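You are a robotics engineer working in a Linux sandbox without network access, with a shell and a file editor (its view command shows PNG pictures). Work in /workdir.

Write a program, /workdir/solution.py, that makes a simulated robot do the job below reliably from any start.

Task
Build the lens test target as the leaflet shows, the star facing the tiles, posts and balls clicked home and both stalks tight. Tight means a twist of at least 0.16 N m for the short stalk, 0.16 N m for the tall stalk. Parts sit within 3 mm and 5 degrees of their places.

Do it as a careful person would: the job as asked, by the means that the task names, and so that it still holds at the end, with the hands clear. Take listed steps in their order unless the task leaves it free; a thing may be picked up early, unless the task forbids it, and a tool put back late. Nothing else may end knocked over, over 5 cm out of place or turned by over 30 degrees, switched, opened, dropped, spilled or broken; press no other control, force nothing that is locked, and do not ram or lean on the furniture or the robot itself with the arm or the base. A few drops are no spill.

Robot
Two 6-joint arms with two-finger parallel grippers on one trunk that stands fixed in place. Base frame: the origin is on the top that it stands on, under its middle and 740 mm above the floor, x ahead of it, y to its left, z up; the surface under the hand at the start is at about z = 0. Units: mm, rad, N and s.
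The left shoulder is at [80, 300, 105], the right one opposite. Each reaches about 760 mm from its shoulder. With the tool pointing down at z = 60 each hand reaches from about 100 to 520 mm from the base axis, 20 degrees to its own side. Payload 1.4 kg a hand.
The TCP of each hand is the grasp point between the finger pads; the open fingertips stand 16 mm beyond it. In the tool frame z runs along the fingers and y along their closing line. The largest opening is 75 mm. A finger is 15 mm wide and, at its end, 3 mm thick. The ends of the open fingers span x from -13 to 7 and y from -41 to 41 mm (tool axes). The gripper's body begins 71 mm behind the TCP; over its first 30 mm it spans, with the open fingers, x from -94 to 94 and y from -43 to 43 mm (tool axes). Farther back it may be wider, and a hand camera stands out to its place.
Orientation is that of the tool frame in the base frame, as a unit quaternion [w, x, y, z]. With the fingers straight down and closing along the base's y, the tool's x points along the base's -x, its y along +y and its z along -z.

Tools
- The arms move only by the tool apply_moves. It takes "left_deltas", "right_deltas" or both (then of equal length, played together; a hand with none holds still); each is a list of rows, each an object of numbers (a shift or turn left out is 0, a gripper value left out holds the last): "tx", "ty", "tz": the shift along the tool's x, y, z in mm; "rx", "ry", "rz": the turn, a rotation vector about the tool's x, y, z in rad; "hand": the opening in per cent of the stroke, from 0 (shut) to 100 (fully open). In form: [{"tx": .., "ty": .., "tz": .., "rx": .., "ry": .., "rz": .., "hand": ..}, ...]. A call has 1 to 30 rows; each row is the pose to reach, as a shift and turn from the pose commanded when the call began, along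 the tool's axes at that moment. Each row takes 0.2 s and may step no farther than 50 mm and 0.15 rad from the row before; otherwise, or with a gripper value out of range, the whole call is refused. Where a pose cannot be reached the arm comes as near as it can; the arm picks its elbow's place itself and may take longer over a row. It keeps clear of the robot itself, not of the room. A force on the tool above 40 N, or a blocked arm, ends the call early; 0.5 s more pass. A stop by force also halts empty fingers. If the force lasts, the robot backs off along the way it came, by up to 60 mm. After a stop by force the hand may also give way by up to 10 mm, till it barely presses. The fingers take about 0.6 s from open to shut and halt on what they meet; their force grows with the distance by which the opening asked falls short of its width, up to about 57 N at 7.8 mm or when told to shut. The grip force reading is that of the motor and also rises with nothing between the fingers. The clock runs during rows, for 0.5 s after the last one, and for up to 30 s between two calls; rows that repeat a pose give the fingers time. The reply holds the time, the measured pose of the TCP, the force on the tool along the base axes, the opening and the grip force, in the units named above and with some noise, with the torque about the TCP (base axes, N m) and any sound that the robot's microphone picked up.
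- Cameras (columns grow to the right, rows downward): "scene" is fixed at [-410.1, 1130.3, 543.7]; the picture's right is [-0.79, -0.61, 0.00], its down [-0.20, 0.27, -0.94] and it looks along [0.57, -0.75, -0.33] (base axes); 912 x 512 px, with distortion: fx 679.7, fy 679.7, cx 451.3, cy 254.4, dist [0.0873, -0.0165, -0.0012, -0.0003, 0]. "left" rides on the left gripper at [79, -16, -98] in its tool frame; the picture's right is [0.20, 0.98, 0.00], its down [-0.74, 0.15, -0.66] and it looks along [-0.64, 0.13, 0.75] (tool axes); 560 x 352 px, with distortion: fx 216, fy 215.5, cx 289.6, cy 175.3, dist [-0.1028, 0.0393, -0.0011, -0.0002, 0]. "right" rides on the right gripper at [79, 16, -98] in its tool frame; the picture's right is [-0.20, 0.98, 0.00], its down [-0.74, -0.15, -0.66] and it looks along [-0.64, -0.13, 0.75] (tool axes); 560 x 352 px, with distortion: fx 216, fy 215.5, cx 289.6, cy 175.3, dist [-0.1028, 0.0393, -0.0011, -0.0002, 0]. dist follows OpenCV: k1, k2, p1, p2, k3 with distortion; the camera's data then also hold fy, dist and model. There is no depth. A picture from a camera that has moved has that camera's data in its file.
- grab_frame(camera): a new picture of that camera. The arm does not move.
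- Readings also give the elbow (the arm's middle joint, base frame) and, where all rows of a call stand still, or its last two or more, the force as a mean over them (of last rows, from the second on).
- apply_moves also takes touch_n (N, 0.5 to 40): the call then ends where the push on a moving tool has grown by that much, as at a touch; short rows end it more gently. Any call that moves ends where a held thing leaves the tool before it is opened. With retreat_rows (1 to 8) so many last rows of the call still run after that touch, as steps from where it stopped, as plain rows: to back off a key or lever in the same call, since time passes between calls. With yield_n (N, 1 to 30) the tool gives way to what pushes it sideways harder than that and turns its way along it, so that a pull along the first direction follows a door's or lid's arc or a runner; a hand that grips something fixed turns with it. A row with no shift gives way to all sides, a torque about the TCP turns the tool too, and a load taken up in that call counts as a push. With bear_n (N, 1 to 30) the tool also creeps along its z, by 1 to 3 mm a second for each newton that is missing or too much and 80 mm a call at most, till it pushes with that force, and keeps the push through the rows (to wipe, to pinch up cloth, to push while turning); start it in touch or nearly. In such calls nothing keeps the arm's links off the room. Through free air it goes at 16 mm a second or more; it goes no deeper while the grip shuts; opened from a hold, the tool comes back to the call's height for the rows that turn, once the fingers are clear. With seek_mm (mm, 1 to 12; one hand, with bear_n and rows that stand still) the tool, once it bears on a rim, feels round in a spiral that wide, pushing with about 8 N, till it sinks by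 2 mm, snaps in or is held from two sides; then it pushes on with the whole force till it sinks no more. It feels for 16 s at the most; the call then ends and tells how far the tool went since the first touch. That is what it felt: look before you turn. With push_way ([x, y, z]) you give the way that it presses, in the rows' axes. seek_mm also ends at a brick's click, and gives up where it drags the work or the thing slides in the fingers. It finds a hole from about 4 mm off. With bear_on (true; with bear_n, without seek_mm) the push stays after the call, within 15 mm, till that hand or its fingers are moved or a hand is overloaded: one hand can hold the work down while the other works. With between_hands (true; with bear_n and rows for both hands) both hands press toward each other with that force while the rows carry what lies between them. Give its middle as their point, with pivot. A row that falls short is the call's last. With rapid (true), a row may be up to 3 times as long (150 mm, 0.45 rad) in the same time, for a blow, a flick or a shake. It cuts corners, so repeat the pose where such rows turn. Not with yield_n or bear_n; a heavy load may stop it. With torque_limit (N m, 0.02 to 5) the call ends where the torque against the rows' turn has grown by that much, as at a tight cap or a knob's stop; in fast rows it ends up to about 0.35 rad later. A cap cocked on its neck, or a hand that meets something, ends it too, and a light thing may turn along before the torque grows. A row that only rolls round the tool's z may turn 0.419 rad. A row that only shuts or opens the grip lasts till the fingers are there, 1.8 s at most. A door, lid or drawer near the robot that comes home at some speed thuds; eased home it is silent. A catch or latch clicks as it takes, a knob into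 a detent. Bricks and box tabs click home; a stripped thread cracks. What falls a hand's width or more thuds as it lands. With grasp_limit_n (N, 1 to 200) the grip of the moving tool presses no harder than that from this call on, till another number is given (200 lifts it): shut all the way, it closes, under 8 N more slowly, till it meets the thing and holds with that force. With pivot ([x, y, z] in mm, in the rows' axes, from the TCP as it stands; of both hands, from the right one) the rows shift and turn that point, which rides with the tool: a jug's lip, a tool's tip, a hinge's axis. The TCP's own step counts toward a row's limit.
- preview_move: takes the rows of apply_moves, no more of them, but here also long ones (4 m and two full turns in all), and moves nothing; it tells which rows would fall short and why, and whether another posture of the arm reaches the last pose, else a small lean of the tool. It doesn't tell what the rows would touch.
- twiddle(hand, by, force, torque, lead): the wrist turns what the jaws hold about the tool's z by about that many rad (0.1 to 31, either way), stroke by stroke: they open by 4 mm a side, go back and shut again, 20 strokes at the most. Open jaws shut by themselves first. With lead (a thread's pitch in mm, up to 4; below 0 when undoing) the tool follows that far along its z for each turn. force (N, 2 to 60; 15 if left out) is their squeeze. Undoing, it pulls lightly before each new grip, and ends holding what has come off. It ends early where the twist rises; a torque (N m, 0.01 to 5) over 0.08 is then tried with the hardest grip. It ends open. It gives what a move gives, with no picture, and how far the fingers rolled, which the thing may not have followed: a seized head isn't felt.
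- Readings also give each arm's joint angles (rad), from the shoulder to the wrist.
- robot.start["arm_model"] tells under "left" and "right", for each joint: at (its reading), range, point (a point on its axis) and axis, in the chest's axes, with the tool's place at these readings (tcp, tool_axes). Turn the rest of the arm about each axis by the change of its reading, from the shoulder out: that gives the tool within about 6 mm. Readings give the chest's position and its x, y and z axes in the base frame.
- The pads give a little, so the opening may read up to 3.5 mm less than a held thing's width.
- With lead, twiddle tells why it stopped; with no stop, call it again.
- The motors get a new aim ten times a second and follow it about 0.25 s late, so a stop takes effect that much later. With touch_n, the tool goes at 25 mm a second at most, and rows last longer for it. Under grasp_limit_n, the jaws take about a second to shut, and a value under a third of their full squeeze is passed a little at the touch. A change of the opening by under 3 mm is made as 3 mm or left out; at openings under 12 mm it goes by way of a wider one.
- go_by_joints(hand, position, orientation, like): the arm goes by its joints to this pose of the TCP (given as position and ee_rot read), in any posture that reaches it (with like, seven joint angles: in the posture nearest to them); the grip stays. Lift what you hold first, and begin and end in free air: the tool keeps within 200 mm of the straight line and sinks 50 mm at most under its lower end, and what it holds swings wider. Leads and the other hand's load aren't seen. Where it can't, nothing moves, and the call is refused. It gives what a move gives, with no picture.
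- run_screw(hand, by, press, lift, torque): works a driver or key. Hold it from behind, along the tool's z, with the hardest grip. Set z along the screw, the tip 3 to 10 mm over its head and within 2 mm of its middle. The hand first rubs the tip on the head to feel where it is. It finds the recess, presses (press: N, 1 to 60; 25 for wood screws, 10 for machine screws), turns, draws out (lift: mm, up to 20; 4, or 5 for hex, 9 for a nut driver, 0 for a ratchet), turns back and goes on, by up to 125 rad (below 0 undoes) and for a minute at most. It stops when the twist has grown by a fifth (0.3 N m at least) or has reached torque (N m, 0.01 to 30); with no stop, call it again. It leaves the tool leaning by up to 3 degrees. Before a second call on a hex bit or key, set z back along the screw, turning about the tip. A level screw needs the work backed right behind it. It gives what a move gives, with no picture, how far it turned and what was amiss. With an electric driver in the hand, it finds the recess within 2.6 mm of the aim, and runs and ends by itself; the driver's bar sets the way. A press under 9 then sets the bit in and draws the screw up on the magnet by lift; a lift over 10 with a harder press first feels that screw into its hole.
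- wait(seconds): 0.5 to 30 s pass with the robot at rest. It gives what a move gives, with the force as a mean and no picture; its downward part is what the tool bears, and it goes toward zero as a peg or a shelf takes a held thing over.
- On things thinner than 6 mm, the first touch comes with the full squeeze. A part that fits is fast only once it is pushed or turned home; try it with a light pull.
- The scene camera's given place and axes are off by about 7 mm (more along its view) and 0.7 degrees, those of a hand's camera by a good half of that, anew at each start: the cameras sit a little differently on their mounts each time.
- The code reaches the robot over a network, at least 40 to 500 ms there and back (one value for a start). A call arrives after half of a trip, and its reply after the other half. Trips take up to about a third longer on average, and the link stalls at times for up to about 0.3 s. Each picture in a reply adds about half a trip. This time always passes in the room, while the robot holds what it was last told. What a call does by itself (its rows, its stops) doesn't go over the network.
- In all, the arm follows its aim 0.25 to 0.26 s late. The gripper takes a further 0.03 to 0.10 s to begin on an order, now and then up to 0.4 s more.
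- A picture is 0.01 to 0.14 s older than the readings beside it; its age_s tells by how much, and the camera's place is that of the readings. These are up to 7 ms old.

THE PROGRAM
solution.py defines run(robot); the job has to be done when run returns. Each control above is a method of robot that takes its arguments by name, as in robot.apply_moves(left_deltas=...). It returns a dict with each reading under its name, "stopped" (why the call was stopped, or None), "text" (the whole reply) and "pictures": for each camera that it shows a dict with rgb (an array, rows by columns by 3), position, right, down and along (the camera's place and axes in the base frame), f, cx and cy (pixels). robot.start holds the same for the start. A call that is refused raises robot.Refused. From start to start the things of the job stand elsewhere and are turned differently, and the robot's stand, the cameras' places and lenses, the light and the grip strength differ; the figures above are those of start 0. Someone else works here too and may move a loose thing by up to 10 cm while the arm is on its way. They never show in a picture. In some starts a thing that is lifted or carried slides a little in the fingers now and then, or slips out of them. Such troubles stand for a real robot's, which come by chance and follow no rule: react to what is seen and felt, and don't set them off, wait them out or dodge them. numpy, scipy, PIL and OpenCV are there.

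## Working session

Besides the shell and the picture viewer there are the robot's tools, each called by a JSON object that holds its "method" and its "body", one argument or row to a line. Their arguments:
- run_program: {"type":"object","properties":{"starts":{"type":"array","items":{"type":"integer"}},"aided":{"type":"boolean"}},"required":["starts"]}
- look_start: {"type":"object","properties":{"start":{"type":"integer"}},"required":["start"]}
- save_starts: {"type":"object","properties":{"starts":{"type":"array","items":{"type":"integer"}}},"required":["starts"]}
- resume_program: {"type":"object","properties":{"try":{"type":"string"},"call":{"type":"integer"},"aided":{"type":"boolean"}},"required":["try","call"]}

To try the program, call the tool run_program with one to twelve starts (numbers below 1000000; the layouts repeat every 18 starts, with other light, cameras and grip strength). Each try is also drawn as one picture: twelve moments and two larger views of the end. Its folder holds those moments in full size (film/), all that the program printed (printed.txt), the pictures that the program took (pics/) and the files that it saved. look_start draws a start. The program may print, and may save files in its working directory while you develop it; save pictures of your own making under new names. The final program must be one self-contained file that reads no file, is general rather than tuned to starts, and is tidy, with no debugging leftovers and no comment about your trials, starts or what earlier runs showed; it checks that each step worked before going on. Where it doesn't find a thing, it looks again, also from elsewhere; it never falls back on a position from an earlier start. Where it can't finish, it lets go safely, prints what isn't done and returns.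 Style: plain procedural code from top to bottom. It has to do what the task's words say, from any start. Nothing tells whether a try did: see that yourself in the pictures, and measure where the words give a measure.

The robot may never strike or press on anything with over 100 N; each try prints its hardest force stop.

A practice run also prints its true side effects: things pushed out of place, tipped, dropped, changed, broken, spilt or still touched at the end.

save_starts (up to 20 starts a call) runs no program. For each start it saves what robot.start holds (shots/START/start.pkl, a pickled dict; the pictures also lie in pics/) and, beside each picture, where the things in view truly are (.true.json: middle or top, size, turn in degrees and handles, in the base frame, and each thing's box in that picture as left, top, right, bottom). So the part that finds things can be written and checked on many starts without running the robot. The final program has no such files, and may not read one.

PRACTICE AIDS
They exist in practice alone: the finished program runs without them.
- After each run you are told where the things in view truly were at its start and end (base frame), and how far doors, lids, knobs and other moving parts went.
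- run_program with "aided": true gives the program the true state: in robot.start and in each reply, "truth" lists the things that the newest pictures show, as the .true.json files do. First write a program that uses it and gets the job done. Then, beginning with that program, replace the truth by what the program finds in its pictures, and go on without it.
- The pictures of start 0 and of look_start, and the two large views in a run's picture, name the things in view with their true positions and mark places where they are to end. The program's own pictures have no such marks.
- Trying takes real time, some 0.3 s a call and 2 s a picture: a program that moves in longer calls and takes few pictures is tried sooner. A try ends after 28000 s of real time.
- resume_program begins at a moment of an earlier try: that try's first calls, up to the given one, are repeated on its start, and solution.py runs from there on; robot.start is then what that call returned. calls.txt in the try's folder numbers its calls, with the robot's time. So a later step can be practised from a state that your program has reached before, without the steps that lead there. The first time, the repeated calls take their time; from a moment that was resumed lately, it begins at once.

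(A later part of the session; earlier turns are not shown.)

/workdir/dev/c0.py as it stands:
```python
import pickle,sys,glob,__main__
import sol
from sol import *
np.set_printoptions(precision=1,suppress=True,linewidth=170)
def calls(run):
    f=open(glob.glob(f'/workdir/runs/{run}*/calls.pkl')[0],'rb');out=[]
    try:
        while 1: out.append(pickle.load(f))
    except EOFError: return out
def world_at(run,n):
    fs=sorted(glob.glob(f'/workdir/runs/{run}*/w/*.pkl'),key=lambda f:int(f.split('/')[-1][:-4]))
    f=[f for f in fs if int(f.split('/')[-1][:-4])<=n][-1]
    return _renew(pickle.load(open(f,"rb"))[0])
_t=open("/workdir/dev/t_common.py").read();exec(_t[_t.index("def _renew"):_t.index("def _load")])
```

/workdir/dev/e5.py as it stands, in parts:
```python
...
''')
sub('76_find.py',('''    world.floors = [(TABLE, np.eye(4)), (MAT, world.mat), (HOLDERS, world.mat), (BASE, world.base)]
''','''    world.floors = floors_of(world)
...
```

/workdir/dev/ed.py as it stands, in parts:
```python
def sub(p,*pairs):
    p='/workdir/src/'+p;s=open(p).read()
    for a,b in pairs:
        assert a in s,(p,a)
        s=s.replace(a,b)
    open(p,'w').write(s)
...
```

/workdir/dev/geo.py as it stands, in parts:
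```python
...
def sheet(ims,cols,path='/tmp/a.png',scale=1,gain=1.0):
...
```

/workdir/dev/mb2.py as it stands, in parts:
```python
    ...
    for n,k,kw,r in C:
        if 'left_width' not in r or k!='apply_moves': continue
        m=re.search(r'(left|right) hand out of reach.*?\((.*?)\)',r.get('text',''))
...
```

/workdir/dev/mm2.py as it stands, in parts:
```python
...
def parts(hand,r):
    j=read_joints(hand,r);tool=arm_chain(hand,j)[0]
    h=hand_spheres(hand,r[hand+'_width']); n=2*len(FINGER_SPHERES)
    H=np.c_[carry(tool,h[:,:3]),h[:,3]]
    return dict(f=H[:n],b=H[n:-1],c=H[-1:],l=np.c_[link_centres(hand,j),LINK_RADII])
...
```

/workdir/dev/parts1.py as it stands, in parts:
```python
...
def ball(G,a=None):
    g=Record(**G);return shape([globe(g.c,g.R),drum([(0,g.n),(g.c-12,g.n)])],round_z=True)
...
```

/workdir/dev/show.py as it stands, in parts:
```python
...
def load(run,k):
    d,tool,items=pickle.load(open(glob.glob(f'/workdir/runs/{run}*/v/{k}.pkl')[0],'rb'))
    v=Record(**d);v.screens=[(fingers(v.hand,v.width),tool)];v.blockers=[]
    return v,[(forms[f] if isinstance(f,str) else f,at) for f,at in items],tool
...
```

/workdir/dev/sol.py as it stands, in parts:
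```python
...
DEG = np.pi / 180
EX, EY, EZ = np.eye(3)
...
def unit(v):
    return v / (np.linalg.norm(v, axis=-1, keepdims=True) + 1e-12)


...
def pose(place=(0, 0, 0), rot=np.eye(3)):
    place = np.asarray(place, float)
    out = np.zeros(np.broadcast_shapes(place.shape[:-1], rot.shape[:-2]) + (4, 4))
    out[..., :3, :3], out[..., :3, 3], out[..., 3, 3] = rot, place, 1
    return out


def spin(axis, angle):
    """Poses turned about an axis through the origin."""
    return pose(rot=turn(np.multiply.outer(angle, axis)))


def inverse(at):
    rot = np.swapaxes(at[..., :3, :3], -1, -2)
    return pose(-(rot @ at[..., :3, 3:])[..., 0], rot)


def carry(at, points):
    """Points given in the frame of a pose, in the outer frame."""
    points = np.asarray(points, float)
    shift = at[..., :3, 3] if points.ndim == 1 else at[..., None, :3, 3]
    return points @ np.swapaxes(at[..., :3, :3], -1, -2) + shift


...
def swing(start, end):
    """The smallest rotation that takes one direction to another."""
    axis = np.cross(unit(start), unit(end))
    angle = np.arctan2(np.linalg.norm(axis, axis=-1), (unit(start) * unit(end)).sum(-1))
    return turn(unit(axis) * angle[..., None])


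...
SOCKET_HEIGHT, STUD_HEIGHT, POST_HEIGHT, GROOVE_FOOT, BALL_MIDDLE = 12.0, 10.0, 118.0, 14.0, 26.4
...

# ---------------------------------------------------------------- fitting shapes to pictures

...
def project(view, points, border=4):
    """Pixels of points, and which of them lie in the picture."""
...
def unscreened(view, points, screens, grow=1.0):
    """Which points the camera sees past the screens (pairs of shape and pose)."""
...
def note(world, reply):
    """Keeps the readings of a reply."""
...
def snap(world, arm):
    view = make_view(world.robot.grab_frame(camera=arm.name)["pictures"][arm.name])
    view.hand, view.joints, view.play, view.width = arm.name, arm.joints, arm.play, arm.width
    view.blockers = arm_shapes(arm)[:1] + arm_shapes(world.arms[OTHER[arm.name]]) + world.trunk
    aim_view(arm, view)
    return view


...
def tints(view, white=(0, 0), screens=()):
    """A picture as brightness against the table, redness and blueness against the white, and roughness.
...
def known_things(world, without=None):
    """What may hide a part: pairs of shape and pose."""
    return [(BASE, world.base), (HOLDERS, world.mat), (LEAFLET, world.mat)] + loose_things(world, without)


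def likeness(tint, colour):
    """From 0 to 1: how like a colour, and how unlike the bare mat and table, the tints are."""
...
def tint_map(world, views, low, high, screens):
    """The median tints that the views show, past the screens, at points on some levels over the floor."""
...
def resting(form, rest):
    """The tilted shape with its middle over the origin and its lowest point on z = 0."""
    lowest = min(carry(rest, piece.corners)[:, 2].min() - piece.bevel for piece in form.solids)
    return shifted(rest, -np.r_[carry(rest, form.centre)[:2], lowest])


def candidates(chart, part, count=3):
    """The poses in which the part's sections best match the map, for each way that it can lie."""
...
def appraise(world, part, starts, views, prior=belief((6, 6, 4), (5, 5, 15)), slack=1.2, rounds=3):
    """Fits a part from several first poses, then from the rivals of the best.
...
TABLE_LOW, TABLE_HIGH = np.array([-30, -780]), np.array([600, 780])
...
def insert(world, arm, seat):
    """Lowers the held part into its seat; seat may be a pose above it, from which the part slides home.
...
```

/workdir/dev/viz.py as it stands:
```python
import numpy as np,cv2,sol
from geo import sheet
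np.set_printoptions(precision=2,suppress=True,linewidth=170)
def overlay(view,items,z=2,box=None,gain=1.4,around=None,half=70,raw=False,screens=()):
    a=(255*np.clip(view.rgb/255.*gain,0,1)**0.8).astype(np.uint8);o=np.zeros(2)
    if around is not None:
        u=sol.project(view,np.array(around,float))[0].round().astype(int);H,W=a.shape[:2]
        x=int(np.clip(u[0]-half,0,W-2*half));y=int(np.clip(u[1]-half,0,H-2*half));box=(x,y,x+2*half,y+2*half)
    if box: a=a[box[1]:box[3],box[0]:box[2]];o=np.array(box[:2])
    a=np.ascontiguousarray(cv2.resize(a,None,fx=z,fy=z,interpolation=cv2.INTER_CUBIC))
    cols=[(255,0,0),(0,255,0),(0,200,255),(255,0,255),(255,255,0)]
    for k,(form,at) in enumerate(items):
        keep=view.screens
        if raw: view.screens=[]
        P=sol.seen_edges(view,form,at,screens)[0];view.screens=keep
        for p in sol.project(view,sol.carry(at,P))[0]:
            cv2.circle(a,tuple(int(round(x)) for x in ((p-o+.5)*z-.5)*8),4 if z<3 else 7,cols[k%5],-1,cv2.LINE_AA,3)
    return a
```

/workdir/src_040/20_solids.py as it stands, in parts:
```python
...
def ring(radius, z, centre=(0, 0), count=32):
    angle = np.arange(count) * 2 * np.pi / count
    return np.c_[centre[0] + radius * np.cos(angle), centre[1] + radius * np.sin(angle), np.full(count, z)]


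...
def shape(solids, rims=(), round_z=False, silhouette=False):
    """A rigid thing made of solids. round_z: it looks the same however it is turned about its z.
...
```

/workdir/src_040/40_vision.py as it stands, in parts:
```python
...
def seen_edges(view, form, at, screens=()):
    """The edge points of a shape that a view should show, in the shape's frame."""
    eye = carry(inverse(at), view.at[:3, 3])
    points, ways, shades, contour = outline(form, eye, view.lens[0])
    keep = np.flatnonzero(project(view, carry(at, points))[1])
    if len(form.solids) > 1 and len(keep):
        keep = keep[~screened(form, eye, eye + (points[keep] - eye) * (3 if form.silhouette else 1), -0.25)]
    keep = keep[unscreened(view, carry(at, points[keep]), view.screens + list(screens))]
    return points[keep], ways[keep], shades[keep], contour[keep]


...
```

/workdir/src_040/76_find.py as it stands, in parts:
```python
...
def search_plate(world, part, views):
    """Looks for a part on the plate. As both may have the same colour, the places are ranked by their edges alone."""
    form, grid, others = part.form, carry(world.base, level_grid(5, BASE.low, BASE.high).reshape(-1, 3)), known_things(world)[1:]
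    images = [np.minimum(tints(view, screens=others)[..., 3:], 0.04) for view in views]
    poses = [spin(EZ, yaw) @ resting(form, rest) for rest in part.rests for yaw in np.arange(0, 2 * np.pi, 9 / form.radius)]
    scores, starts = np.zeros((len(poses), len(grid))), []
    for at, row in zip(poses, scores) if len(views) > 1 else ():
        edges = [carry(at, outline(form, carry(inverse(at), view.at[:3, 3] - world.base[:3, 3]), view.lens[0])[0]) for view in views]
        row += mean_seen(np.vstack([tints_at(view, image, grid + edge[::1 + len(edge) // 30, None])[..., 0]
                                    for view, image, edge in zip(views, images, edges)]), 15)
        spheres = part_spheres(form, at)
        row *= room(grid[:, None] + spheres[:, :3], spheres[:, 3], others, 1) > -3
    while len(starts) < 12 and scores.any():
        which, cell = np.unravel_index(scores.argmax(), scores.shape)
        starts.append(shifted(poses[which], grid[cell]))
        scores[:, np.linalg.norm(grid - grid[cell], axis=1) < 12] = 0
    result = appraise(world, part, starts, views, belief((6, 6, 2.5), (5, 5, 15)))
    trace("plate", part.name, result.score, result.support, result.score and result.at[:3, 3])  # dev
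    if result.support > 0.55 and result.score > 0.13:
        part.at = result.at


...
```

```bash
cd /workdir/dev; sed -n 17,100p ../src/32_parts.py; grep -n -B1 -A22 "^def tints" ../src/72_base.py; grep -n -A14 "^def swept\|^def tints_at\|^def mean_seen" ../src/*.py | cut -d- -f3- ; cat /workdir/runs/040_start74/pics/006_left.json; cat geo.py | grep -A12 "def sheet"
```

```text
COLOURS = {
    "mat": ((0, 0, 0, 0), (0.35, 0.025, 0.03, 0.03)),
    "table": ((-0.1, 0.14, -0.19, 0), (0.35, 0.035, 0.045, 0.03)),
    "white": ((0.18, -0.04, 0.11, 0.02), (0.2, 0.04, 0.05, 0.06)),
    "grey": ((-0.45, -0.04, 0.13, 0.02), (0.25, 0.04, 0.06, 0.05)),
    "black": ((-1.4, -0.02, 0.09, 0.08), (0.45, 0.08, 0.13, 0.12)),
    "yellow": ((-0.15, 0.13, -1.4, 0.02), (0.4, 0.08, 0.35, 0.08)),
    "purple": ((-0.9, 0.62, 0.82, 0.04), (0.4, 0.2, 0.25, 0.1)),
    "teal": ((-0.25, -1.15, 0.19, 0.03), (0.4, 0.35, 0.15, 0.1)),
    "blue": ((-0.85, -0.33, 0.85, 0.04), (0.4, 0.18, 0.25, 0.1)),
    "green": ((-0.35, -0.78, -0.53, 0.03), (0.4, 0.25, 0.2, 0.1)),
    "red": ((-1.1, 1.08, 0.05, 0.04), (0.4, 0.25, 0.18, 0.1)),
    "orange": ((-0.45, 0.59, -0.55, 0.03), (0.35, 0.1, 0.2, 0.08)),
    "walnut": ((-0.85, 0.28, -0.35, 0.03), (0.35, 0.08, 0.12, 0.06)),
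    "brass": ((-0.5, 0.23, -0.95, 0.08), (0.45, 0.08, 0.3, 0.08)),
    "steel": ((-0.5, 0, 0.02, 0.06), (0.3, 0.04, 0.05, 0.06)),
    "mirror": ((-0.38, 0.01, 0.03, 0.11), (0.35, 0.06, 0.1, 0.04)),
    "scale": ((0.12, -0.03, 0.09, 0.07), (0.35, 0.05, 0.07, 0.08)),
    "print": ((-0.35, -0.02, 0.08, 0.09), (0.3, 0.03, 0.04, 0.07)),
}

BASE = shape([block((-100, 100), (-150, 150), (-16.3, 0), 0.4, spacing=6, shade=1)]
             + [block((x - 12.3, x + 12.3), (y - 14.4, y + 14.4), (0, SOCKET_HEIGHT), 0.5, spacing=4) for x, y in SOCKETS.values()]
             + [drum([(0, 2.9), (STUD_HEIGHT, 2.9)], place) for place in STUDS.values()],
             [rim(oblong(x, y, 0, 29.4, 29.4), POCKET) for x, y in TILE_PLACES.values()]
             + [rim(oblong(*RAMP_PLACE, 0, 101.3, 37.3), POCKET)]
             + [rim(oblong(x, y, SOCKET_HEIGHT, 16.9, 21), SOCKET_HEIGHT) for x, y in SOCKETS.values()])
MAT = shape([block((-185, 135), (-420, 420), (-BASE_TOP, MAT_TOP - BASE_TOP), spacing=8)])
LEAFLET = shape([solid([(x + 0.28 * z, y, z - BASE_TOP) for x in (143, 260) for y in (-205, 205) for z in (0, 285)], spacing=500)])
# Other things may lie on the table beyond the ends of the mat.
OUTSKIRTS = shape([block((-200, 400), y, (-BASE_TOP, 60), spacing=5000) for y in ((-1200, -570), (570, 1200))])
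TABLE = shape([block((-2000, 2000), (-2000, 2000), (-500, 0), spacing=5000)])
HOLDER_PLACES = {"right post": (40, -265), "left post": (40, -200), "star chart": (102, -270)}
HOLDERS = shape([block((x - a, x + a), (y - b, y + b), (MAT.high[2], MAT.high[2] + height), 0.4)
                 for (x, y), (a, b, height) in zip(HOLDER_PLACES.values(), [(14, 15.5, 11.5)] * 2 + [(7.5, 87.5, 14)])])

TILES = {colour: shape([block((-13.95, 13.95), (-13.95, 13.95), (0, 17.9), 0.8, colour=colour)]) for colour in TILE_PLACES}
POST = shape([block(x, (-9.9, 9.9), (0, POST_HEIGHT), 0.4, spacing=4, colour="steel") for x in ((2.65, 8), (-8, -2.65))]
             + [block((-3, 3), (-4.8, 4.8), (0, POST_HEIGHT - 0.1), spacing=8, colour="steel"),
                drum([(POST_HEIGHT - 1, 3), (129.3, 3), (130.8, 1.8)])])
# The chart's face as it is seen, from its middle, and the black patches on it: the star's spokes and the broader bars.
FACE = pose((-2, 0, 51), np.array([-EY, EZ, -EX]).T)
INK = ([carry(spin(EZ, -spoke * 15 * DEG), np.array([(9.5, 0, 0), (9.42, -1.24, 0), (43.5, -5.73, 0), (43.9, 0, 0)]))
        for spoke in range(24)]
       + [oblong(x, y, 0, 20.7, width) for x in (-56.25, 56.25)
          for y, width in ((39, 4.9), (27.7, 4.9), (16.8, 3.9), (7.8, 3.9), (-0.7, 2.9), (-7.5, 2.9))])
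CHART = shape([block((-2, 2), (-79, 79), (0, 102), 0.4, spacing=3, colour="print")], [mark(carry(FACE, patch), -1, 6) for patch in INK])
RAIL = shape([block((-10, 10), (-100, 100), (0, 12), 0.5, spacing=3, colour="orange")],
             [rim(ring(3.7, 12, (0, y), 16), 12) for y in (-85, 85)])
SLOPE = pose((0, 0, 43.2), turn(-np.arctan(0.503) * EY))
RAMP = shape([prism([(-49.9, 0), (49.9, 0), (49.9, 68.2), (-49.9, 18)], 18.05, spacing=3),
              prism([(-49, 0), (49, 0), (49, 45), (-49, 2)], 17.8, spacing=None, colour="walnut"),
              prism([(-49, 18), (-47, 15), (49, 63), (49, 67)], 15, spacing=None, colour="scale")],
             [mark(carry(SLOPE, oblong(0.5, 0, 0.4, 109.3, 32.6)), 1)]
             + [mark(carry(SLOPE, oblong(0.5 + 25.05 * line, -7, 0.4, 1.25, 14)), -1) for line in range(-2, 3)])
STALKS = {kind: shape([drum([(0, 12.8), (14, 12.8)], bevel=0.5, colour=colour), drum([(13, 6.45), (top, 6.45)], colour=colour),
                       drum([(top - 1, 3), (top + 7.7, 3), (top + 8.9, 2)])], round_z=True)
          for (kind, top), colour in zip(STALK_HEIGHTS.items(), ("brass", "black"))}
BALLS = {colour: shape([globe(BALL_MIDDLE * EZ, 18.95, colour), drum([(0, 9), (14, 9)], colour="black")], round_z=True)
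         for colour in ("mirror", "grey")}


def new_part(kind, name, form, seat, rests, turns):
    """seat: its pose on the base. rests: the tilts (rotation vectors in degrees) in which it can lie.
    turns: in how many ways about z it fits its seat."""
    return Record(kind=kind, name=name, form=form, seat=pose(seat), rests=pose(rot=turn(np.array(rests) * DEG)), turns=turns,
                  at=None, last=None, lost=False, shunned=[], placed=False, fast=False)


def new_parts():
    """The parts in the order of the leaflet."""
    upright, over_x, over_y = (0, 0, 0), (90, 0, 0), (0, 90, 0)
    parts = [new_part("tile", colour + " tile", TILES[colour], (x, y, -POCKET), [upright, over_x], 4)
             for colour, (x, y) in TILE_PLACES.items()]
    parts += [new_part("post", side + " post", POST, (x, y, 0), [upright, over_x, over_y], 2) for side, (x, y) in SOCKETS.items()]
    x = SOCKETS["left"][0]
    parts += [new_part("chart", "star chart", CHART, (x, 0, GROOVE_FOOT), [upright], 1),
              new_part("rail", "rail", RAIL, (x, 0, POST_HEIGHT), [upright, over_y], 2),
              new_part("ramp", "ramp", RAMP, (*RAMP_PLACE, -POCKET), [upright, over_x, (-90, 0, 0)], 1)]
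    parts += [new_part("stalk", kind + " stalk", STALKS[kind], (x, y, 0), [upright, (0, lying, 0)], 24)
              for (kind, (x, y)), lying in zip(STUDS.items(), (101.5, 95.5))]
    parts += [new_part("ball", colour + " ball", BALLS[colour], (*STUDS[kind], STALK_HEIGHTS[kind]), [(0, 77, 0), upright], 24)
              for colour, kind in zip(BALLS, STUDS)]
    return parts
23-
24:def tints(view, white=(0, 0), screens=()):
25-    """A picture as brightness against the table, redness and blueness against the white, and roughness.
26-    It holds NaN where the robot or the screens hide the table."""
27-    height, width = view.rgb.shape[:2]
28-    spots = np.stack(np.meshgrid(np.arange(1.5, width, 4), np.arange(1.5, height, 4)), -1)
29-    flat = (spots - view.lens[2:]) / view.lens[:2]
30-    for _ in range(4):
31-        flat = flat + 0.8 * (spots - pixels(view, flat)) / view.lens[:2]
32-    rays = np.dstack([flat, np.ones(flat.shape[:2])]).reshape(-1, 3) @ view.at[:3, :3].T
33-    ground = view.at[:3, 3] + rays * view.at[2, 3] / np.maximum(-rays[:, 2:], 0.1)
34-    clear = unscreened(view, ground, view.screens + list(screens), 2).reshape(spots.shape[:2])
35-    table = clear & (np.abs(ground - [280, 0, 0]) < [340, 760, 1]).all(1).reshape(clear.shape)
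36-    red, green, blue = cv2.split(np.log(cv2.GaussianBlur(view.rgb.astype(np.float32), (0, 0), 0.8) + 3))
37-    level = np.percentile(green[2::4, 2::4][table if table.any() else ~table], 65)
38-    rough = cv2.blur(np.abs(green - cv2.blur(green, (5, 5))), (5, 5))
39-    image = np.dstack([green - level, red - green - white[0], blue - green - white[1], rough]).astype(np.float32)
40-    image[cv2.resize(clear.astype(np.float32), (width, height)) < 0.9] = np.nan
41-    return image
42-
43-
44:def tints_at(view, image, points):
45-    spots, inside = project(view, points, 1)
46-    return np.where(inside[..., None], read_at(image, spots), np.nan)
47-
48-
49-def mean_seen(values, least=0.3):
50-    """The mean over the first axis of all that is not NaN."""
51-    return np.nansum(values, 0) / (np.isfinite(values).sum(0) + least)
52-
53-
54-def swept(field, points, values, yaw, step):
55-    """For each cell of a level field, the sum of the values times the field at the points round it."""
56-    cells = np.round(points[:, :2] @ turn(yaw * EZ)[:2, :2].T / step).astype(int)
57-    half = np.abs(cells).max()
58-    kernel = np.zeros((2 * half + 1, 2 * half + 1), np.float32)
59-    np.add.at(kernel, tuple((cells + half).T), values)
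60-    return cv2.filter2D(field.astype(np.float32), -1, kernel, borderType=cv2.BORDER_CONSTANT)
61-
62-
63-def plate_likeness(image):
64-    """The plate is darker and less red than the table and the mat."""
65-    return np.clip(-2 * (image[..., :1] + image[..., 1:2]), 0, 1)
66-
../src/72_base.py:44:def tints_at(view, image, points):
    spots, inside = project(view, points, 1)
    return np.where(inside[..., None], read_at(image, spots), np.nan)


../src/72_base.py:49:def mean_seen(values, least=0.3):
    """The mean over the first axis of all that is not NaN."""
    return np.nansum(values, 0) / (np.isfinite(values).sum(0) + least)


../src/72_base.py:54:def swept(field, points, values, yaw, step):
    """For each cell of a level field, the sum of the values times the field at the points round it."""
    cells = np.round(points[:, :2] @ turn(yaw * EZ)[:2, :2].T / step).astype(int)
    half = np.abs(cells).max()
    kernel = np.zeros((2 * half + 1, 2 * half + 1), np.float32)
    np.add.at(kernel, tuple((cells + half).T), values)
    return cv2.filter2D(field.astype(np.float32), -1, kernel, borderType=cv2.BORDER_CONSTANT)


def plate_likeness(image):
    """The plate is darker and less red than the table and the mat."""
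    return np.clip(-2 * (image[..., :1] + image[..., 1:2]), 0, 1)


def guess_base(views):
{"position": [43.4, 182.7, 291.8], "right": [0.0062, 0.8386, -0.5448], "down": [0.7212, 0.3736, 0.5834], "along": [0.6927, -0.3965, -0.6024], "f": 216.0, "cx": 289.6, "cy": 175.3, "fy": 215.5, "dist": [-0.1028, 0.0393, -0.0011, -0.0002, 0], "model": "radial", "age_s": 0.019}def sheet(ims,cols,path='/tmp/a.png',scale=1,gain=1.0):
    ims=[np.asarray(i) for i in ims]
    h=max(i.shape[0] for i in ims);w=max(i.shape[1] for i in ims);rows=-(-len(ims)//cols)
    W=np.zeros((rows*h,cols*w,3),np.uint8)
    for k,i in enumerate(ims):
        if i.ndim==2: i=np.dstack([i]*3)
        W[k//cols*h:k//cols*h+i.shape[0],k%cols*w:k%cols*w+i.shape[1]]=i
    if gain!=1: W=(255*np.clip(W/255.*gain,0,1)**0.8).astype(np.uint8)
    if scale!=1: W=cv2.resize(W,None,fx=scale,fy=scale,interpolation=cv2.INTER_AREA if scale<1 else cv2.INTER_CUBIC)
    Image.fromarray(W).save(path)
def pics(run): return [e for e in pickle.load(open(f'/workdir/runs/{run}/log.pkl','rb')) if e[0]=='pic']
def zoom(im,box,z=4,step=10,gain=2.0):
    x0,y0,x1,y1=box
```

```bash
cd /workdir/dev; cat > vv.py <<'E'
from c0 import *
from c0 import _renew
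from viz import overlay, sheet
from PIL import Image
import json,os,copy
def rundir(run): return glob.glob(f'/workdir/runs/{run}*')[0]
_C={}
def views_of(run,n0,n1,w=None):
    """rebuilds the views of calls n0..n1"""
    C=_C.get(run) or _C.setdefault(run,calls(run))
    w=w or world_at(run,max(n0,int(min(glob.glob(rundir(run)+'/w/*.pkl'),key=lambda f:int(f.split('/')[-1][:-4])).split('/')[-1][:-4])))
    keep={h:(a.joints,a.width,a.play) for h,a in w.arms.items()}
    out=[]
    for n,k,kw,r in C:
        if n>n1: break
        if 'left_width' in r: note(w,r)
        if k=='grab_frame' and n>=n0:
            h=kw['camera'];f=f'{rundir(run)}/pics/{n:03d}_{h}'
            if not os.path.exists(f+'.png'): continue
            p=json.load(open(f+'.json'));p['rgb']=np.array(Image.open(f+'.png').convert('RGB'))
            w.robot=Record(grab_frame=lambda camera:{'pictures':{camera:p}})
            v=snap(w,w.arms[h]);v.n=n;out.append(v)
    w.robot=None
    return w,out
def crops(views,point,items=(),half=30,z=3,cols=7):
    ims=[]
    for v in views:
        u,ok=project(v,np.array(point,float)[None])
        if ok[0]:
            im=overlay(v,items,z=z,around=point,half=half)
            cv2.putText(im,'%d%s'%(v.n,'' if unscreened(v,np.array([point],float),v.screens)[0] else ' hid'),(4,16),0,.5,(255,255,0),1);ims.append(im)
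    sheet(ims,cols);return len(ims)
E
cat > /tmp/q.py <<'E'
import sys; sys.path.insert(0,'/workdir/dev')
from vv import *
w,V=views_of('040_start74',0,85)
print(len(V),crops(V+views_of('040_start74',730,900)[1],(52,-485,19)))
E
OMP_NUM_THREADS=1 python3 /tmp/q.py
```

```text
10 9
```

View /tmp/a.png

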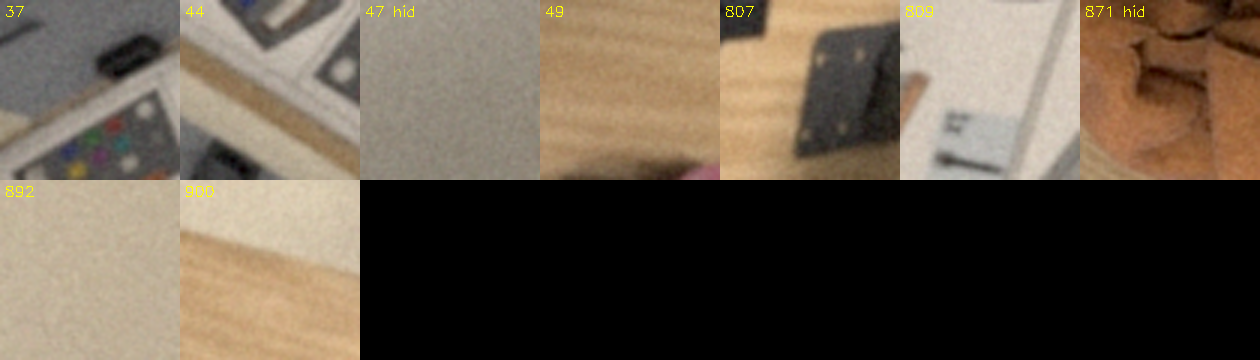

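```bash
cd /workdir/dev; ls /workdir/runs/040_start74/pics/*.png | head -45 | xargs -n1 basename | tr '\n' ' '; echo; grep grab /workdir/runs/040_start74/calls.txt | head -42 | cut -d' ' -f1 | tr '\n' ' '; ls /workdir/runs/040_start74/pics/*.png | wc -l; grep -c grab /workdir/runs/040_start74/calls.txt
```

```text
000_left.png 000_right.png 000_scene.png 006_left.png 009_left.png 011_left.png 013_left.png 016_left.png 019_left.png 021_left.png 025_left.png 029_left.png 032_left.png 037_right.png 040_right.png 042_right.png 044_right.png 047_right.png 049_right.png 052_right.png 056_right.png 060_right.png 062_right.png 068_right.png 072_right.png 074_right.png 077_right.png 080_right.png 084_right.png 089_left.png 093_left.png 097_left.png 1001_right.png 1003_right.png 1005_right.png 1009_right.png 100_left.png 1011_right.png 1015_left.png 1017_left.png 1019_left.png 1021_left.png 1023_left.png 1025_left.png 1027_left.png 
5 7 9 11 13 15 17 20 23 25 29 31 33 35 37 39 41 44 47 49 53 56 58 60 63 66 70 73 76 79 82 85 89 94 96 106 108 113 115 125 127 132 1222
1219
```

```bash
cd /workdir/dev; python3 - <<'E'
s=open('vv.py').read()
s=s.replace("""    out=[]
""","""    out=[];files=sorted((f[:-4] for f in glob.glob(rundir(run)+'/pics/*.png') if '/000_' not in f),key=lambda f:int(f.split('/')[-1].split('_')[0]));k_=-1
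""").replace("""        if k=='grab_frame' and n>=n0:
            h=kw['camera'];f=f'{rundir(run)}/pics/{n:03d}_{h}'
""","""        k_+=k=='grab_frame'
        if k=='grab_frame' and n>=n0:
            h=kw['camera'];f=files[k_];assert f.endswith(h)
""")
open('vv.py','w').write(s)
E
OMP_NUM_THREADS=1 python3 /tmp/q.py
```

```text
32 40
```

View /tmp/a.png

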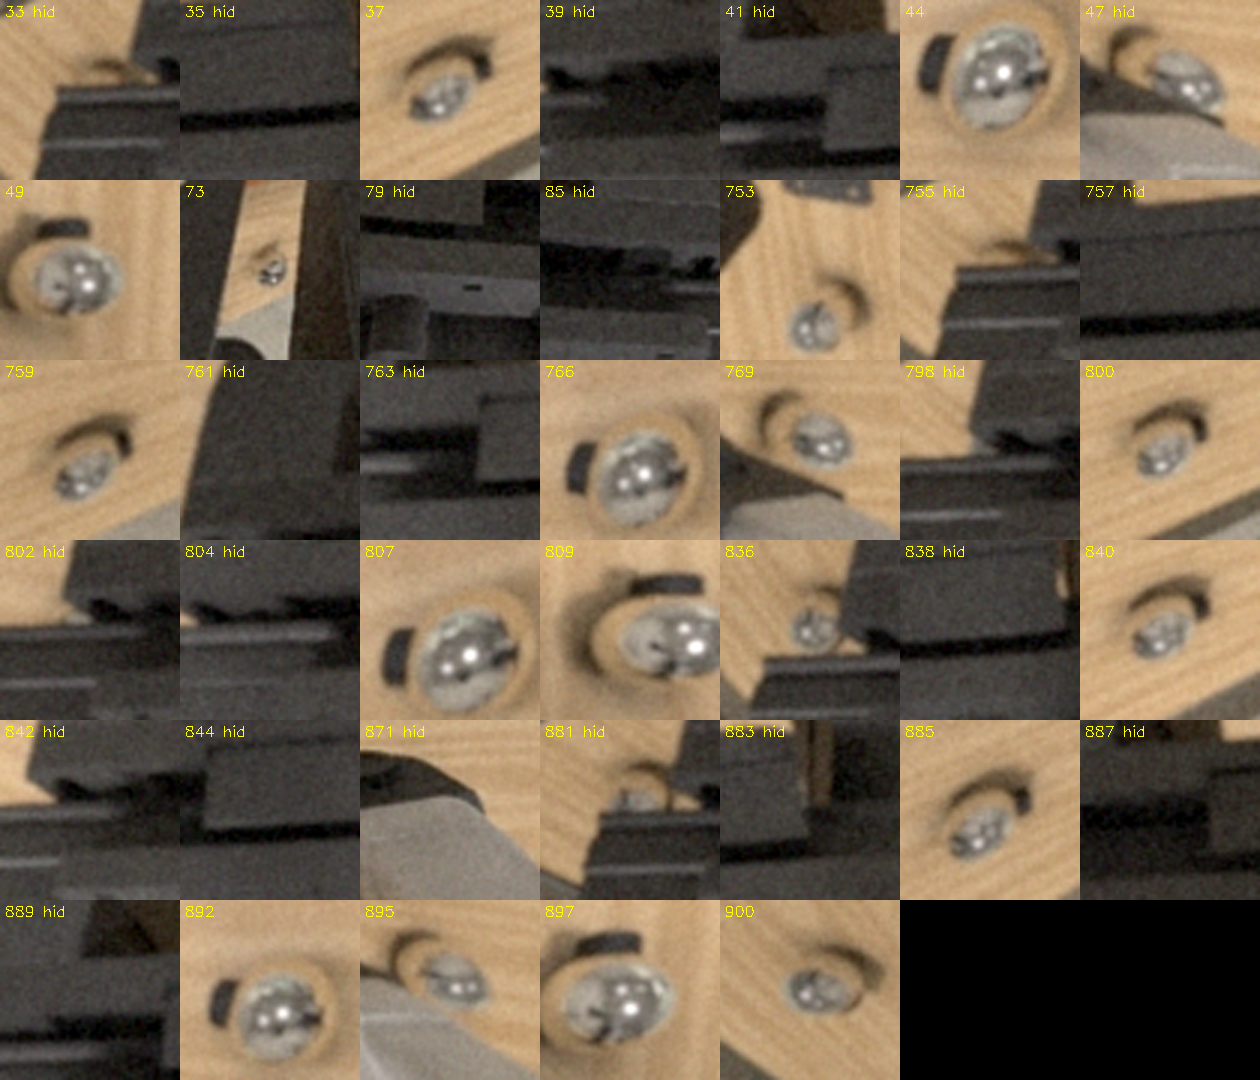

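```bash
cd /workdir/dev; cat > /tmp/q.py <<'E'
import sys; sys.path.insert(0,'/workdir/dev')
from vv import *
np.set_printoptions(precision=2,suppress=True,linewidth=170)
for a,b in ((0,85),(730,771),(772,809),(810,849)):
    w,V=views_of('040_start74',a,b)
    p=w.parts[16];p.at=None
    ch=tint_map(w,V,TABLE_LOW,TABLE_HIGH,known_things(w))
    cs=candidates(ch,p)
    print([carry(c,p.form.centre).round().tolist() for c in cs])
    i=np.unravel_index(np.linalg.norm(ch.points[...,:2]-[52,-485],axis=-1).argmin(),ch.points.shape[:2])
    print([t[i] for t in ch.tints[:3]],[likeness(t[i[0]-6:i[0]+7,i[1]-6:i[1]+7],'mirror').mean().round(2) for t in ch.tints[:3]])
    st=[pose([50,-485,0])@spin(EZ,y*DEG)@resting(p.form,p.rests[0]) for y in range(0,360,40)]
    r=appraise(w,p,st,V)
    print(r.score,r.support,getattr(r,'colour',0),carry(r.at,BALL_MIDDLE*EZ),r.at[:3,2],r.count)
    if a==0: crops(V,(52,-485,19),[(p.form,r.at)],z=5,cols=4)
E
OMP_NUM_THREADS=1 python3 /tmp/q.py; grep -n "BALL_MIDDLE =\|BALL_MIDDLE," ../src/3*.py; sed -n 60,145p ../src/20_solids.py
```

```text
[[225.0, 666.0, 18.0], [192.0, 765.0, 18.0], [300.0, 753.0, 18.0], [213.0, 669.0, 23.0], [210.0, 768.0, 23.0], [186.0, 768.0, 23.0]]
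[array([-0.22, -0.  ,  0.01,  0.05], dtype=float32), array([-0.31, -0.04,  0.06,  0.06], dtype=float32), array([-0.02,  0.13, -0.15,  0.02], dtype=float32)] [np.float32(0.29), np.float32(0.44), np.float32(0.03)]
0.19873487251483235 0.3285185278572291 0.572801967681533 [  56.6  -486.14   20.77] [0.9  0.36 0.25] 227
[[78.0, 753.0, 18.0], [93.0, 768.0, 18.0], [297.0, 756.0, 18.0], [555.0, 726.0, 23.0], [78.0, 768.0, 23.0], [-15.0, 576.0, 23.0]]
[array([-0.36,  0.05, -0.01,  0.05], dtype=float32), array([-0.28, -0.04,  0.09,  0.08], dtype=float32), array([-0.01,  0.13, -0.18,  0.01], dtype=float32)] [np.float32(0.18), np.float32(0.38), np.float32(0.02)]
0.13919605880022803 0.3915637148638779 0.25523071358754373 [  57.68 -489.23   14.95] [ 0.86 -0.48  0.15] 146
[[405.0, 759.0, 18.0], [237.0, 753.0, 18.0], [234.0, 687.0, 18.0], [291.0, 768.0, 23.0], [-18.0, 600.0, 23.0], [219.0, 663.0, 23.0]]
[array([-0.07, -0.03,  0.05,  0.04], dtype=float32), array([-0.23, -0.04,  0.09,  0.05], dtype=float32), array([-0.01,  0.1 , -0.12,  0.03], dtype=float32)] [np.float32(0.24), np.float32(0.34), np.float32(0.12)]
0.16820766708261606 0.3462287098452668 0.4215482242077074 [  48.93 -482.27   13.84] [-0.34  0.94  0.05] 189
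[[201.0, 756.0, 18.0], [198.0, 720.0, 18.0], [156.0, 714.0, 18.0], [195.0, 768.0, 23.0], [198.0, 738.0, 23.0], [420.0, 753.0, 23.0]]
[array([-0.27,  0.  ,  0.04,  0.03], dtype=float32), array([0., 0., 0., 0.], dtype=float32), array([0., 0., 0., 0.], dtype=float32)] [np.float32(0.2), np.float32(0.29), np.float32(0.01)]
0.2144610830962351 0.5016890615892263 0.3590815479369254 [  53.03 -484.01   13.82] [0.28 0.92 0.29] 143
../src/32_parts.py:14:SOCKET_HEIGHT, STUD_HEIGHT, POST_HEIGHT, GROOVE_FOOT, BALL_MIDDLE = 12.0, 10.0, 118.0, 14.0, 26.4
    """A copy of a solid that lies a shift away."""
    planes = None if piece.ball else np.c_[piece.planes[:, :3], piece.planes[:, 3] - piece.planes[:, :3] @ shift]
    return Record(**dict(vars(piece), planes=planes, edges=piece.edges + np.r_[shift, np.zeros(10)], corners=piece.corners + shift,
                         low=piece.low + shift, high=piece.high + shift))


def rim(corners, depth, spacing=4.0, shade=-1):
    """The edge of a hollow in a face; the corners run anticlockwise."""
    corners = np.asarray(corners, float)
    normal = unit(np.cross(corners[1] - corners[0], corners[2] - corners[1]))
    edges = [edge_points(a, b, normal, unit(np.cross(normal, b - a)), 1, spacing)
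             for a, b in zip(corners, np.roll(corners, -1, 0)) if np.linalg.norm(b - a) > 1.3]
    return Record(edges=np.vstack(edges), bevel=0.0, shade=shade, depth=depth)


def mark(corners, shade, spacing=3.0):
    """The edge of a bright (1) or dark (-1) patch on a face."""
    return rim(corners, FLAT, spacing, shade)


def oblong(x, y, z, length, width):
    return np.array([[x + i * length / 2, y + j * width / 2, z] for i, j in ((1, -1), (1, 1), (-1, 1), (-1, -1))])


def shape(solids, rims=(), round_z=False, silhouette=False):
    """A rigid thing made of solids. round_z: it looks the same however it is turned about its z.
    silhouette: only its outermost edges show."""
    pieces = list(solids) + list(rims)
    counts = [len(piece.edges) for piece in pieces]
    edges = np.vstack([piece.edges for piece in pieces])
    low, high = np.min([s.low for s in solids], 0), np.max([s.high for s in solids], 0)
    return Record(solids=list(solids), rims=list(rims), point=edges[:, :3], way=edges[:, 3:6], first=edges[:, 6:9], second=edges[:, 9:12],
                  sharp=edges[:, 12] > 0, bevel=np.repeat([piece.bevel for piece in pieces], counts),
                  shade=np.repeat([piece.shade for piece in pieces], counts),
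                  depth=np.repeat([getattr(piece, "depth", 0.0) for piece in pieces], counts),
                  low=low, high=high, centre=(low + high) / 2, radius=np.linalg.norm(high - low) / 2,
                  round_z=round_z, silhouette=silhouette)


def outline(form, eye, focal):
    """The edges of a shape that face an eye in its own frame: points, directions, shades, and which are its contour."""
    sight = eye - form.point
    distance = np.linalg.norm(sight, axis=1)
    sight = sight / distance[:, None]
    first, second = (form.first * sight).sum(1), (form.second * sight).sum(1)
    contour = (first > 0) != (second > 0)
    keep = contour | ((np.minimum(first, second) > 0.15) & form.sharp)
    wall = second * form.depth * focal / distance
    keep = np.where(form.depth > 0, (first > 0.1) & ((wall < -0.4) | (wall > 1.8)), keep)
    keep = np.where(form.depth == FLAT, first > 0.3, keep)
    way = (form.way * np.where(first > 0, 1, -1)[:, None])[keep]
    outward = np.where(contour[keep, None], unit(np.cross(way, sight[keep])), unit(form.first + form.second)[keep])
    shade = np.where(contour | (form.depth > 0), form.shade, 0)
    parts = [(form.point[keep] + form.bevel[keep, None] * outward, way, shade[keep], (contour & (form.depth == 0))[keep])]
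    for ball in form.solids:
        if ball.ball:
            sight = eye - ball.corners[0]
            sine = min(ball.bevel / np.linalg.norm(sight), 0.99)
            radial = ring(1, 0, count=56) @ swing(EZ, sight + 1e-6).T
            points = ball.corners[0] + ball.bevel * (radial * np.sqrt(1 - sine ** 2) + unit(sight) * sine)
            parts.append((points, np.cross(unit(sight), radial), np.zeros(56), np.ones(56, bool)))
    return [np.concatenate(column) for column in zip(*parts)]


def screened(form, eye, points, grow):
    """Which points a shape, grown by so much, hides from an eye; all in the shape's frame."""
    rays = points - eye
    lengths = (rays * rays).sum(1)

    def passes(centre, radius):
        nearest = eye + rays * np.clip(rays @ (centre - eye) / lengths, 0, 1)[:, None]
        return ((nearest - centre) ** 2).sum(1) < radius ** 2

    hidden = np.zeros(len(points), bool)
    near = np.flatnonzero(passes(form.centre, form.radius + abs(grow)))
    for piece in form.solids if len(near) else ():
        if piece.ball:
            hidden |= passes(piece.corners[0], piece.bevel + grow)
            continue
        slope = rays[near] @ piece.planes[:, :3].T
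        cut = (grow - piece.planes[:, 3] - piece.planes[:, :3] @ eye) / np.where(np.abs(slope) < 1e-9, 1e-9, slope)
        enter, leave = np.where(slope <= -1e-9, cut, 0).max(1), np.where(slope > -1e-9, cut, 1).min(1)
        hidden[near] |= np.maximum(enter, 0) < np.minimum(leave, 1)
    return hidden
```

View /tmp/a.png

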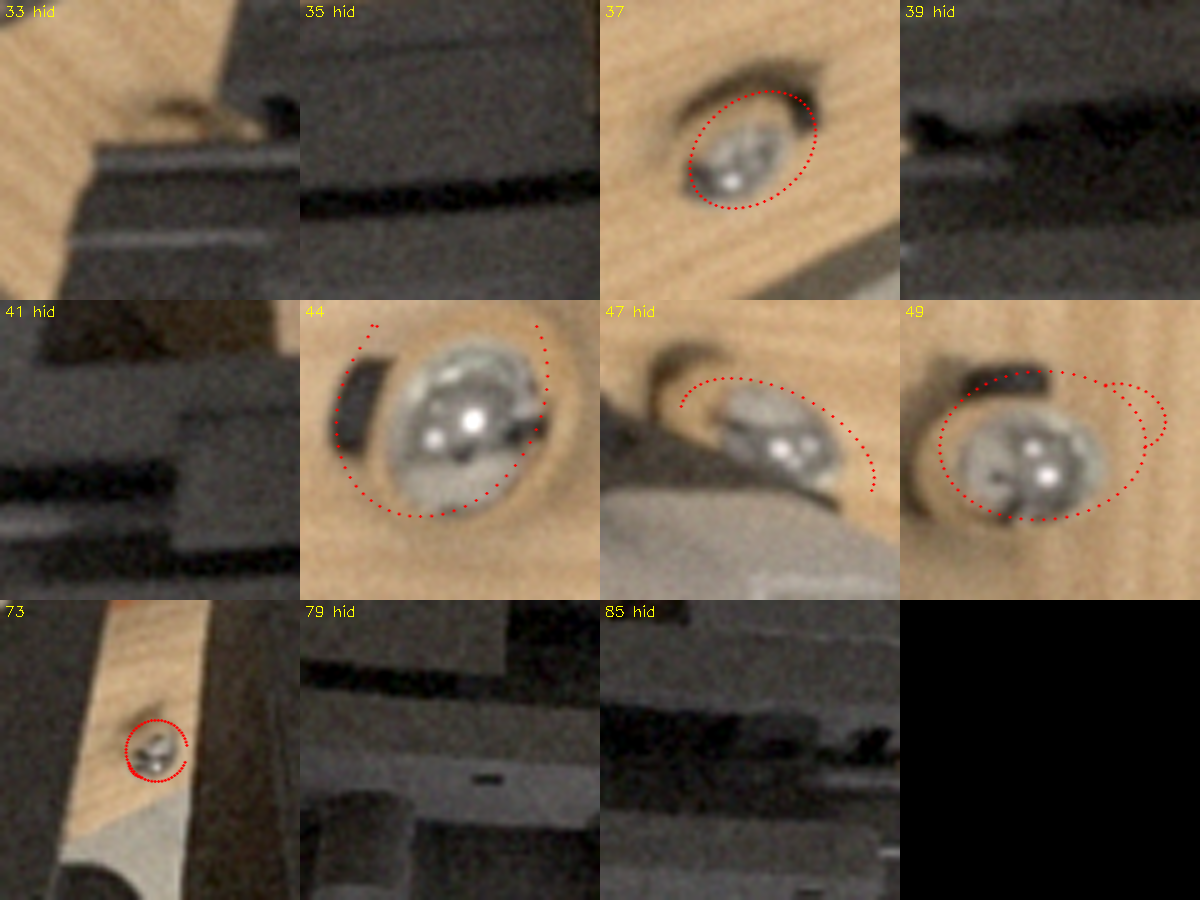

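```bash
cd /workdir; ls shots | tr '\n' ' '; python3 - <<'E'
import glob,json,collections
D=collections.defaultdict(dict)
for f in glob.glob('/workdir/shots/*/**/*.true.json',recursive=True)+glob.glob('/workdir/runs/*/pics/000*.true.json'):
    s=f.split('/')[3]; s=int(s.split('start')[-1])
    j=json.load(open(f))
    for t in (j if isinstance(j,list) else j.get('things',[])):
        if 'ball' in t['name']: D[s%18].setdefault(t['name'],[]).append((s,t))
for k in sorted(D):
    for n,v in D[k].items(): print(k,n,len(v),{a:b for a,b in v[0][1].items() if a not in('name','box')}, {tuple(x[1].get('middle',x[1].get('top',[]))) for x in v})
E
ls runs | grep -c start; for r in 034 038 040; do ls -d runs/$r*/pics | wc -l; done; df -h /workdir | tail -1
```

```text
0 1 10 11 12 13 14 15 16 17 2 3 4 5 6 7 8 9 0 mirror ball 3 {'centre': [81.0, -147.0, 17.0], 'size': [38.0, 36.0, 45.0], 'yaw': -100.0, 'tilt': 77, 'foot_top_z': [-6.0, 39.0]} {()}
5 mirror ball 3 {'centre': [275.0, -183.0, 25.0], 'size': [38.0, 36.0, 45.0], 'yaw': 77.0, 'tilt': 77, 'foot_top_z': [2.0, 47.0]} {()}
7 mirror ball 3 {'centre': [21.0, -131.0, 17.0], 'size': [38.0, 36.0, 45.0], 'yaw': 163.0, 'tilt': 77, 'foot_top_z': [-6.0, 39.0]} {()}
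10 mirror ball 3 {'centre': [168.0, -380.0, 17.0], 'size': [38.0, 36.0, 45.0], 'yaw': 83.0, 'tilt': 77, 'foot_top_z': [-6.0, 39.0]} {()}
12 mirror ball 3 {'centre': [258.0, -362.0, 25.0], 'size': [38.0, 36.0, 45.0], 'yaw': 130.0, 'tilt': 77, 'foot_top_z': [2.0, 47.0]} {()}
16 mirror ball 3 {'centre': [226.0, -211.0, 25.0], 'size': [38.0, 36.0, 45.0], 'yaw': -5.0, 'tilt': 77, 'foot_top_z': [2.0, 47.0]} {()}
117
12
12
12
/dev/vda        252G   23G   59G  28% /
```

```bash
cd /workdir/dev; cp -r ../src ../src_041; python3 - <<'E'
from ed import *
sub('20_solids.py',('''def outline(form, eye, focal):
    """The edges of a shape that face an eye in its own frame: points, directions, shades, and which are its contour."""
    sight = eye - form.point
''','''def ball_edge(ball, eye, at):
    """The line that an eye sees round a ball; at is the pose of its shape. On the table, the rim of a mirror ball mirrors
    that table and hardly shows. What does show is the horizon in it."""
    middle, sight = ball.corners[0], eye - ball.corners[0]
    if ball.colour == "mirror" and carry(at, middle)[2] < 50:
        rays, normals = ring(1, -0.05, count=56) @ at[:3, :3], 0
        for _ in range(2):
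            normals = unit(unit(sight - ball.bevel * normals) + rays)
        return middle + ball.bevel * normals
    sine = min(ball.bevel / np.linalg.norm(sight), 0.99)
    return middle + ball.bevel * ring(np.sqrt(1 - sine ** 2), sine, count=56) @ swing(EZ, sight + 1e-6).T


def outline(form, at, camera, focal):
    """The edges of a shape that face a camera, in the shape's frame: points, directions, shades, and which are its contour."""
    eye = carry(inverse(at), camera)
    sight = eye - form.point
'''),('''    for ball in form.solids:
        if ball.ball:
            sight = eye - ball.corners[0]
            sine = min(ball.bevel / np.linalg.norm(sight), 0.99)
            radial = ring(1, 0, count=56) @ swing(EZ, sight + 1e-6).T
            points = ball.corners[0] + ball.bevel * (radial * np.sqrt(1 - sine ** 2) + unit(sight) * sine)
            parts.append((points, np.cross(unit(sight), radial), np.zeros(56), np.ones(56, bool)))
''','''    for points in (ball_edge(ball, eye, at) for ball in form.solids if ball.ball):
        parts.append((points, unit(np.roll(points, -1, 0) - np.roll(points, 1, 0)), np.zeros(56), np.ones(56, bool)))
'''))
sub('40_vision.py',('''    eye = carry(inverse(at), view.at[:3, 3])
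    points, ways, shades, contour = outline(form, eye, view.lens[0])
''','''    eye = carry(inverse(at), view.at[:3, 3])
    points, ways, shades, contour = outline(form, at, view.at[:3, 3], view.lens[0])
'''))
sub('76_find.py',('outline(form, carry(inverse(at), view.at[:3, 3] - world.base[:3, 3]), view.lens[0])','outline(form, at, view.at[:3, 3] - world.base[:3, 3], view.lens[0])'))
E
grep -n "outline(" ../src/*.py | cut -c1-150; grep -n -A4 "^def ring" ../src/*.py; python3 build.py; OMP_NUM_THREADS=1 python3 /tmp/q.py
```

```text
../src/20_solids.py:112:def outline(form, at, camera, focal):
../src/40_vision.py:48:    points, ways, shades, contour = outline(form, at, view.at[:3, 3], view.lens[0])
../src/76_find.py:44:        edges = [carry(at, outline(form, at, view.at[:3, 3] - world.base[:3, 3], view.lens[0])[0]) for view in views]
../src/20_solids.py:42:def ring(radius, z, centre=(0, 0), count=32):
../src/20_solids.py-43-    angle = np.arange(count) * 2 * np.pi / count
../src/20_solids.py-44-    return np.c_[centre[0] + radius * np.cos(angle), centre[1] + radius * np.sin(angle), np.full(count, z)]
../src/20_solids.py-45-
../src/20_solids.py-46-
[[225.0, 666.0, 18.0], [192.0, 765.0, 18.0], [300.0, 753.0, 18.0], [213.0, 669.0, 23.0], [210.0, 768.0, 23.0], [186.0, 768.0, 23.0]]
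[array([-0.22, -0.  ,  0.01,  0.05], dtype=float32), array([-0.31, -0.04,  0.06,  0.06], dtype=float32), array([-0.02,  0.13, -0.15,  0.02], dtype=float32)] [np.float32(0.29), np.float32(0.44), np.float32(0.03)]
0.24577287499998063 0.47315066944280804 0.4545581160742364 [  54.27 -482.41   15.76] [0.77 0.56 0.3 ] 235
[[78.0, 753.0, 18.0], [93.0, 768.0, 18.0], [297.0, 756.0, 18.0], [555.0, 726.0, 23.0], [78.0, 768.0, 23.0], [-15.0, 576.0, 23.0]]
[array([-0.36,  0.05, -0.01,  0.05], dtype=float32), array([-0.28, -0.04,  0.09,  0.08], dtype=float32), array([-0.01,  0.13, -0.18,  0.01], dtype=float32)] [np.float32(0.18), np.float32(0.38), np.float32(0.02)]
0.1417589876752551 0.41094443890328874 0.21411470140452077 [  52.82 -486.8    26.1 ] [-0.14 -0.09  0.99] 262
[[405.0, 759.0, 18.0], [237.0, 753.0, 18.0], [234.0, 687.0, 18.0], [291.0, 768.0, 23.0], [-18.0, 600.0, 23.0], [219.0, 663.0, 23.0]]
[array([-0.07, -0.03,  0.05,  0.04], dtype=float32), array([-0.23, -0.04,  0.09,  0.05], dtype=float32), array([-0.01,  0.1 , -0.12,  0.03], dtype=float32)] [np.float32(0.24), np.float32(0.34), np.float32(0.12)]
0.15538819245249624 0.3804992801989139 0.3110167051859242 [  50.74 -481.11   14.61] [0.05 0.97 0.22] 202
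[[201.0, 756.0, 18.0], [198.0, 720.0, 18.0], [156.0, 714.0, 18.0], [195.0, 768.0, 23.0], [198.0, 738.0, 23.0], [420.0, 753.0, 23.0]]
[array([-0.27,  0.  ,  0.04,  0.03], dtype=float32), array([0., 0., 0., 0.], dtype=float32), array([0., 0., 0., 0.], dtype=float32)] [np.float32(0.2), np.float32(0.29), np.float32(0.01)]
0.257811139841249 0.5221995742678474 0.4674738958873668 [  57.3  -481.03   17.3 ] [0.75 0.54 0.39] 123
```

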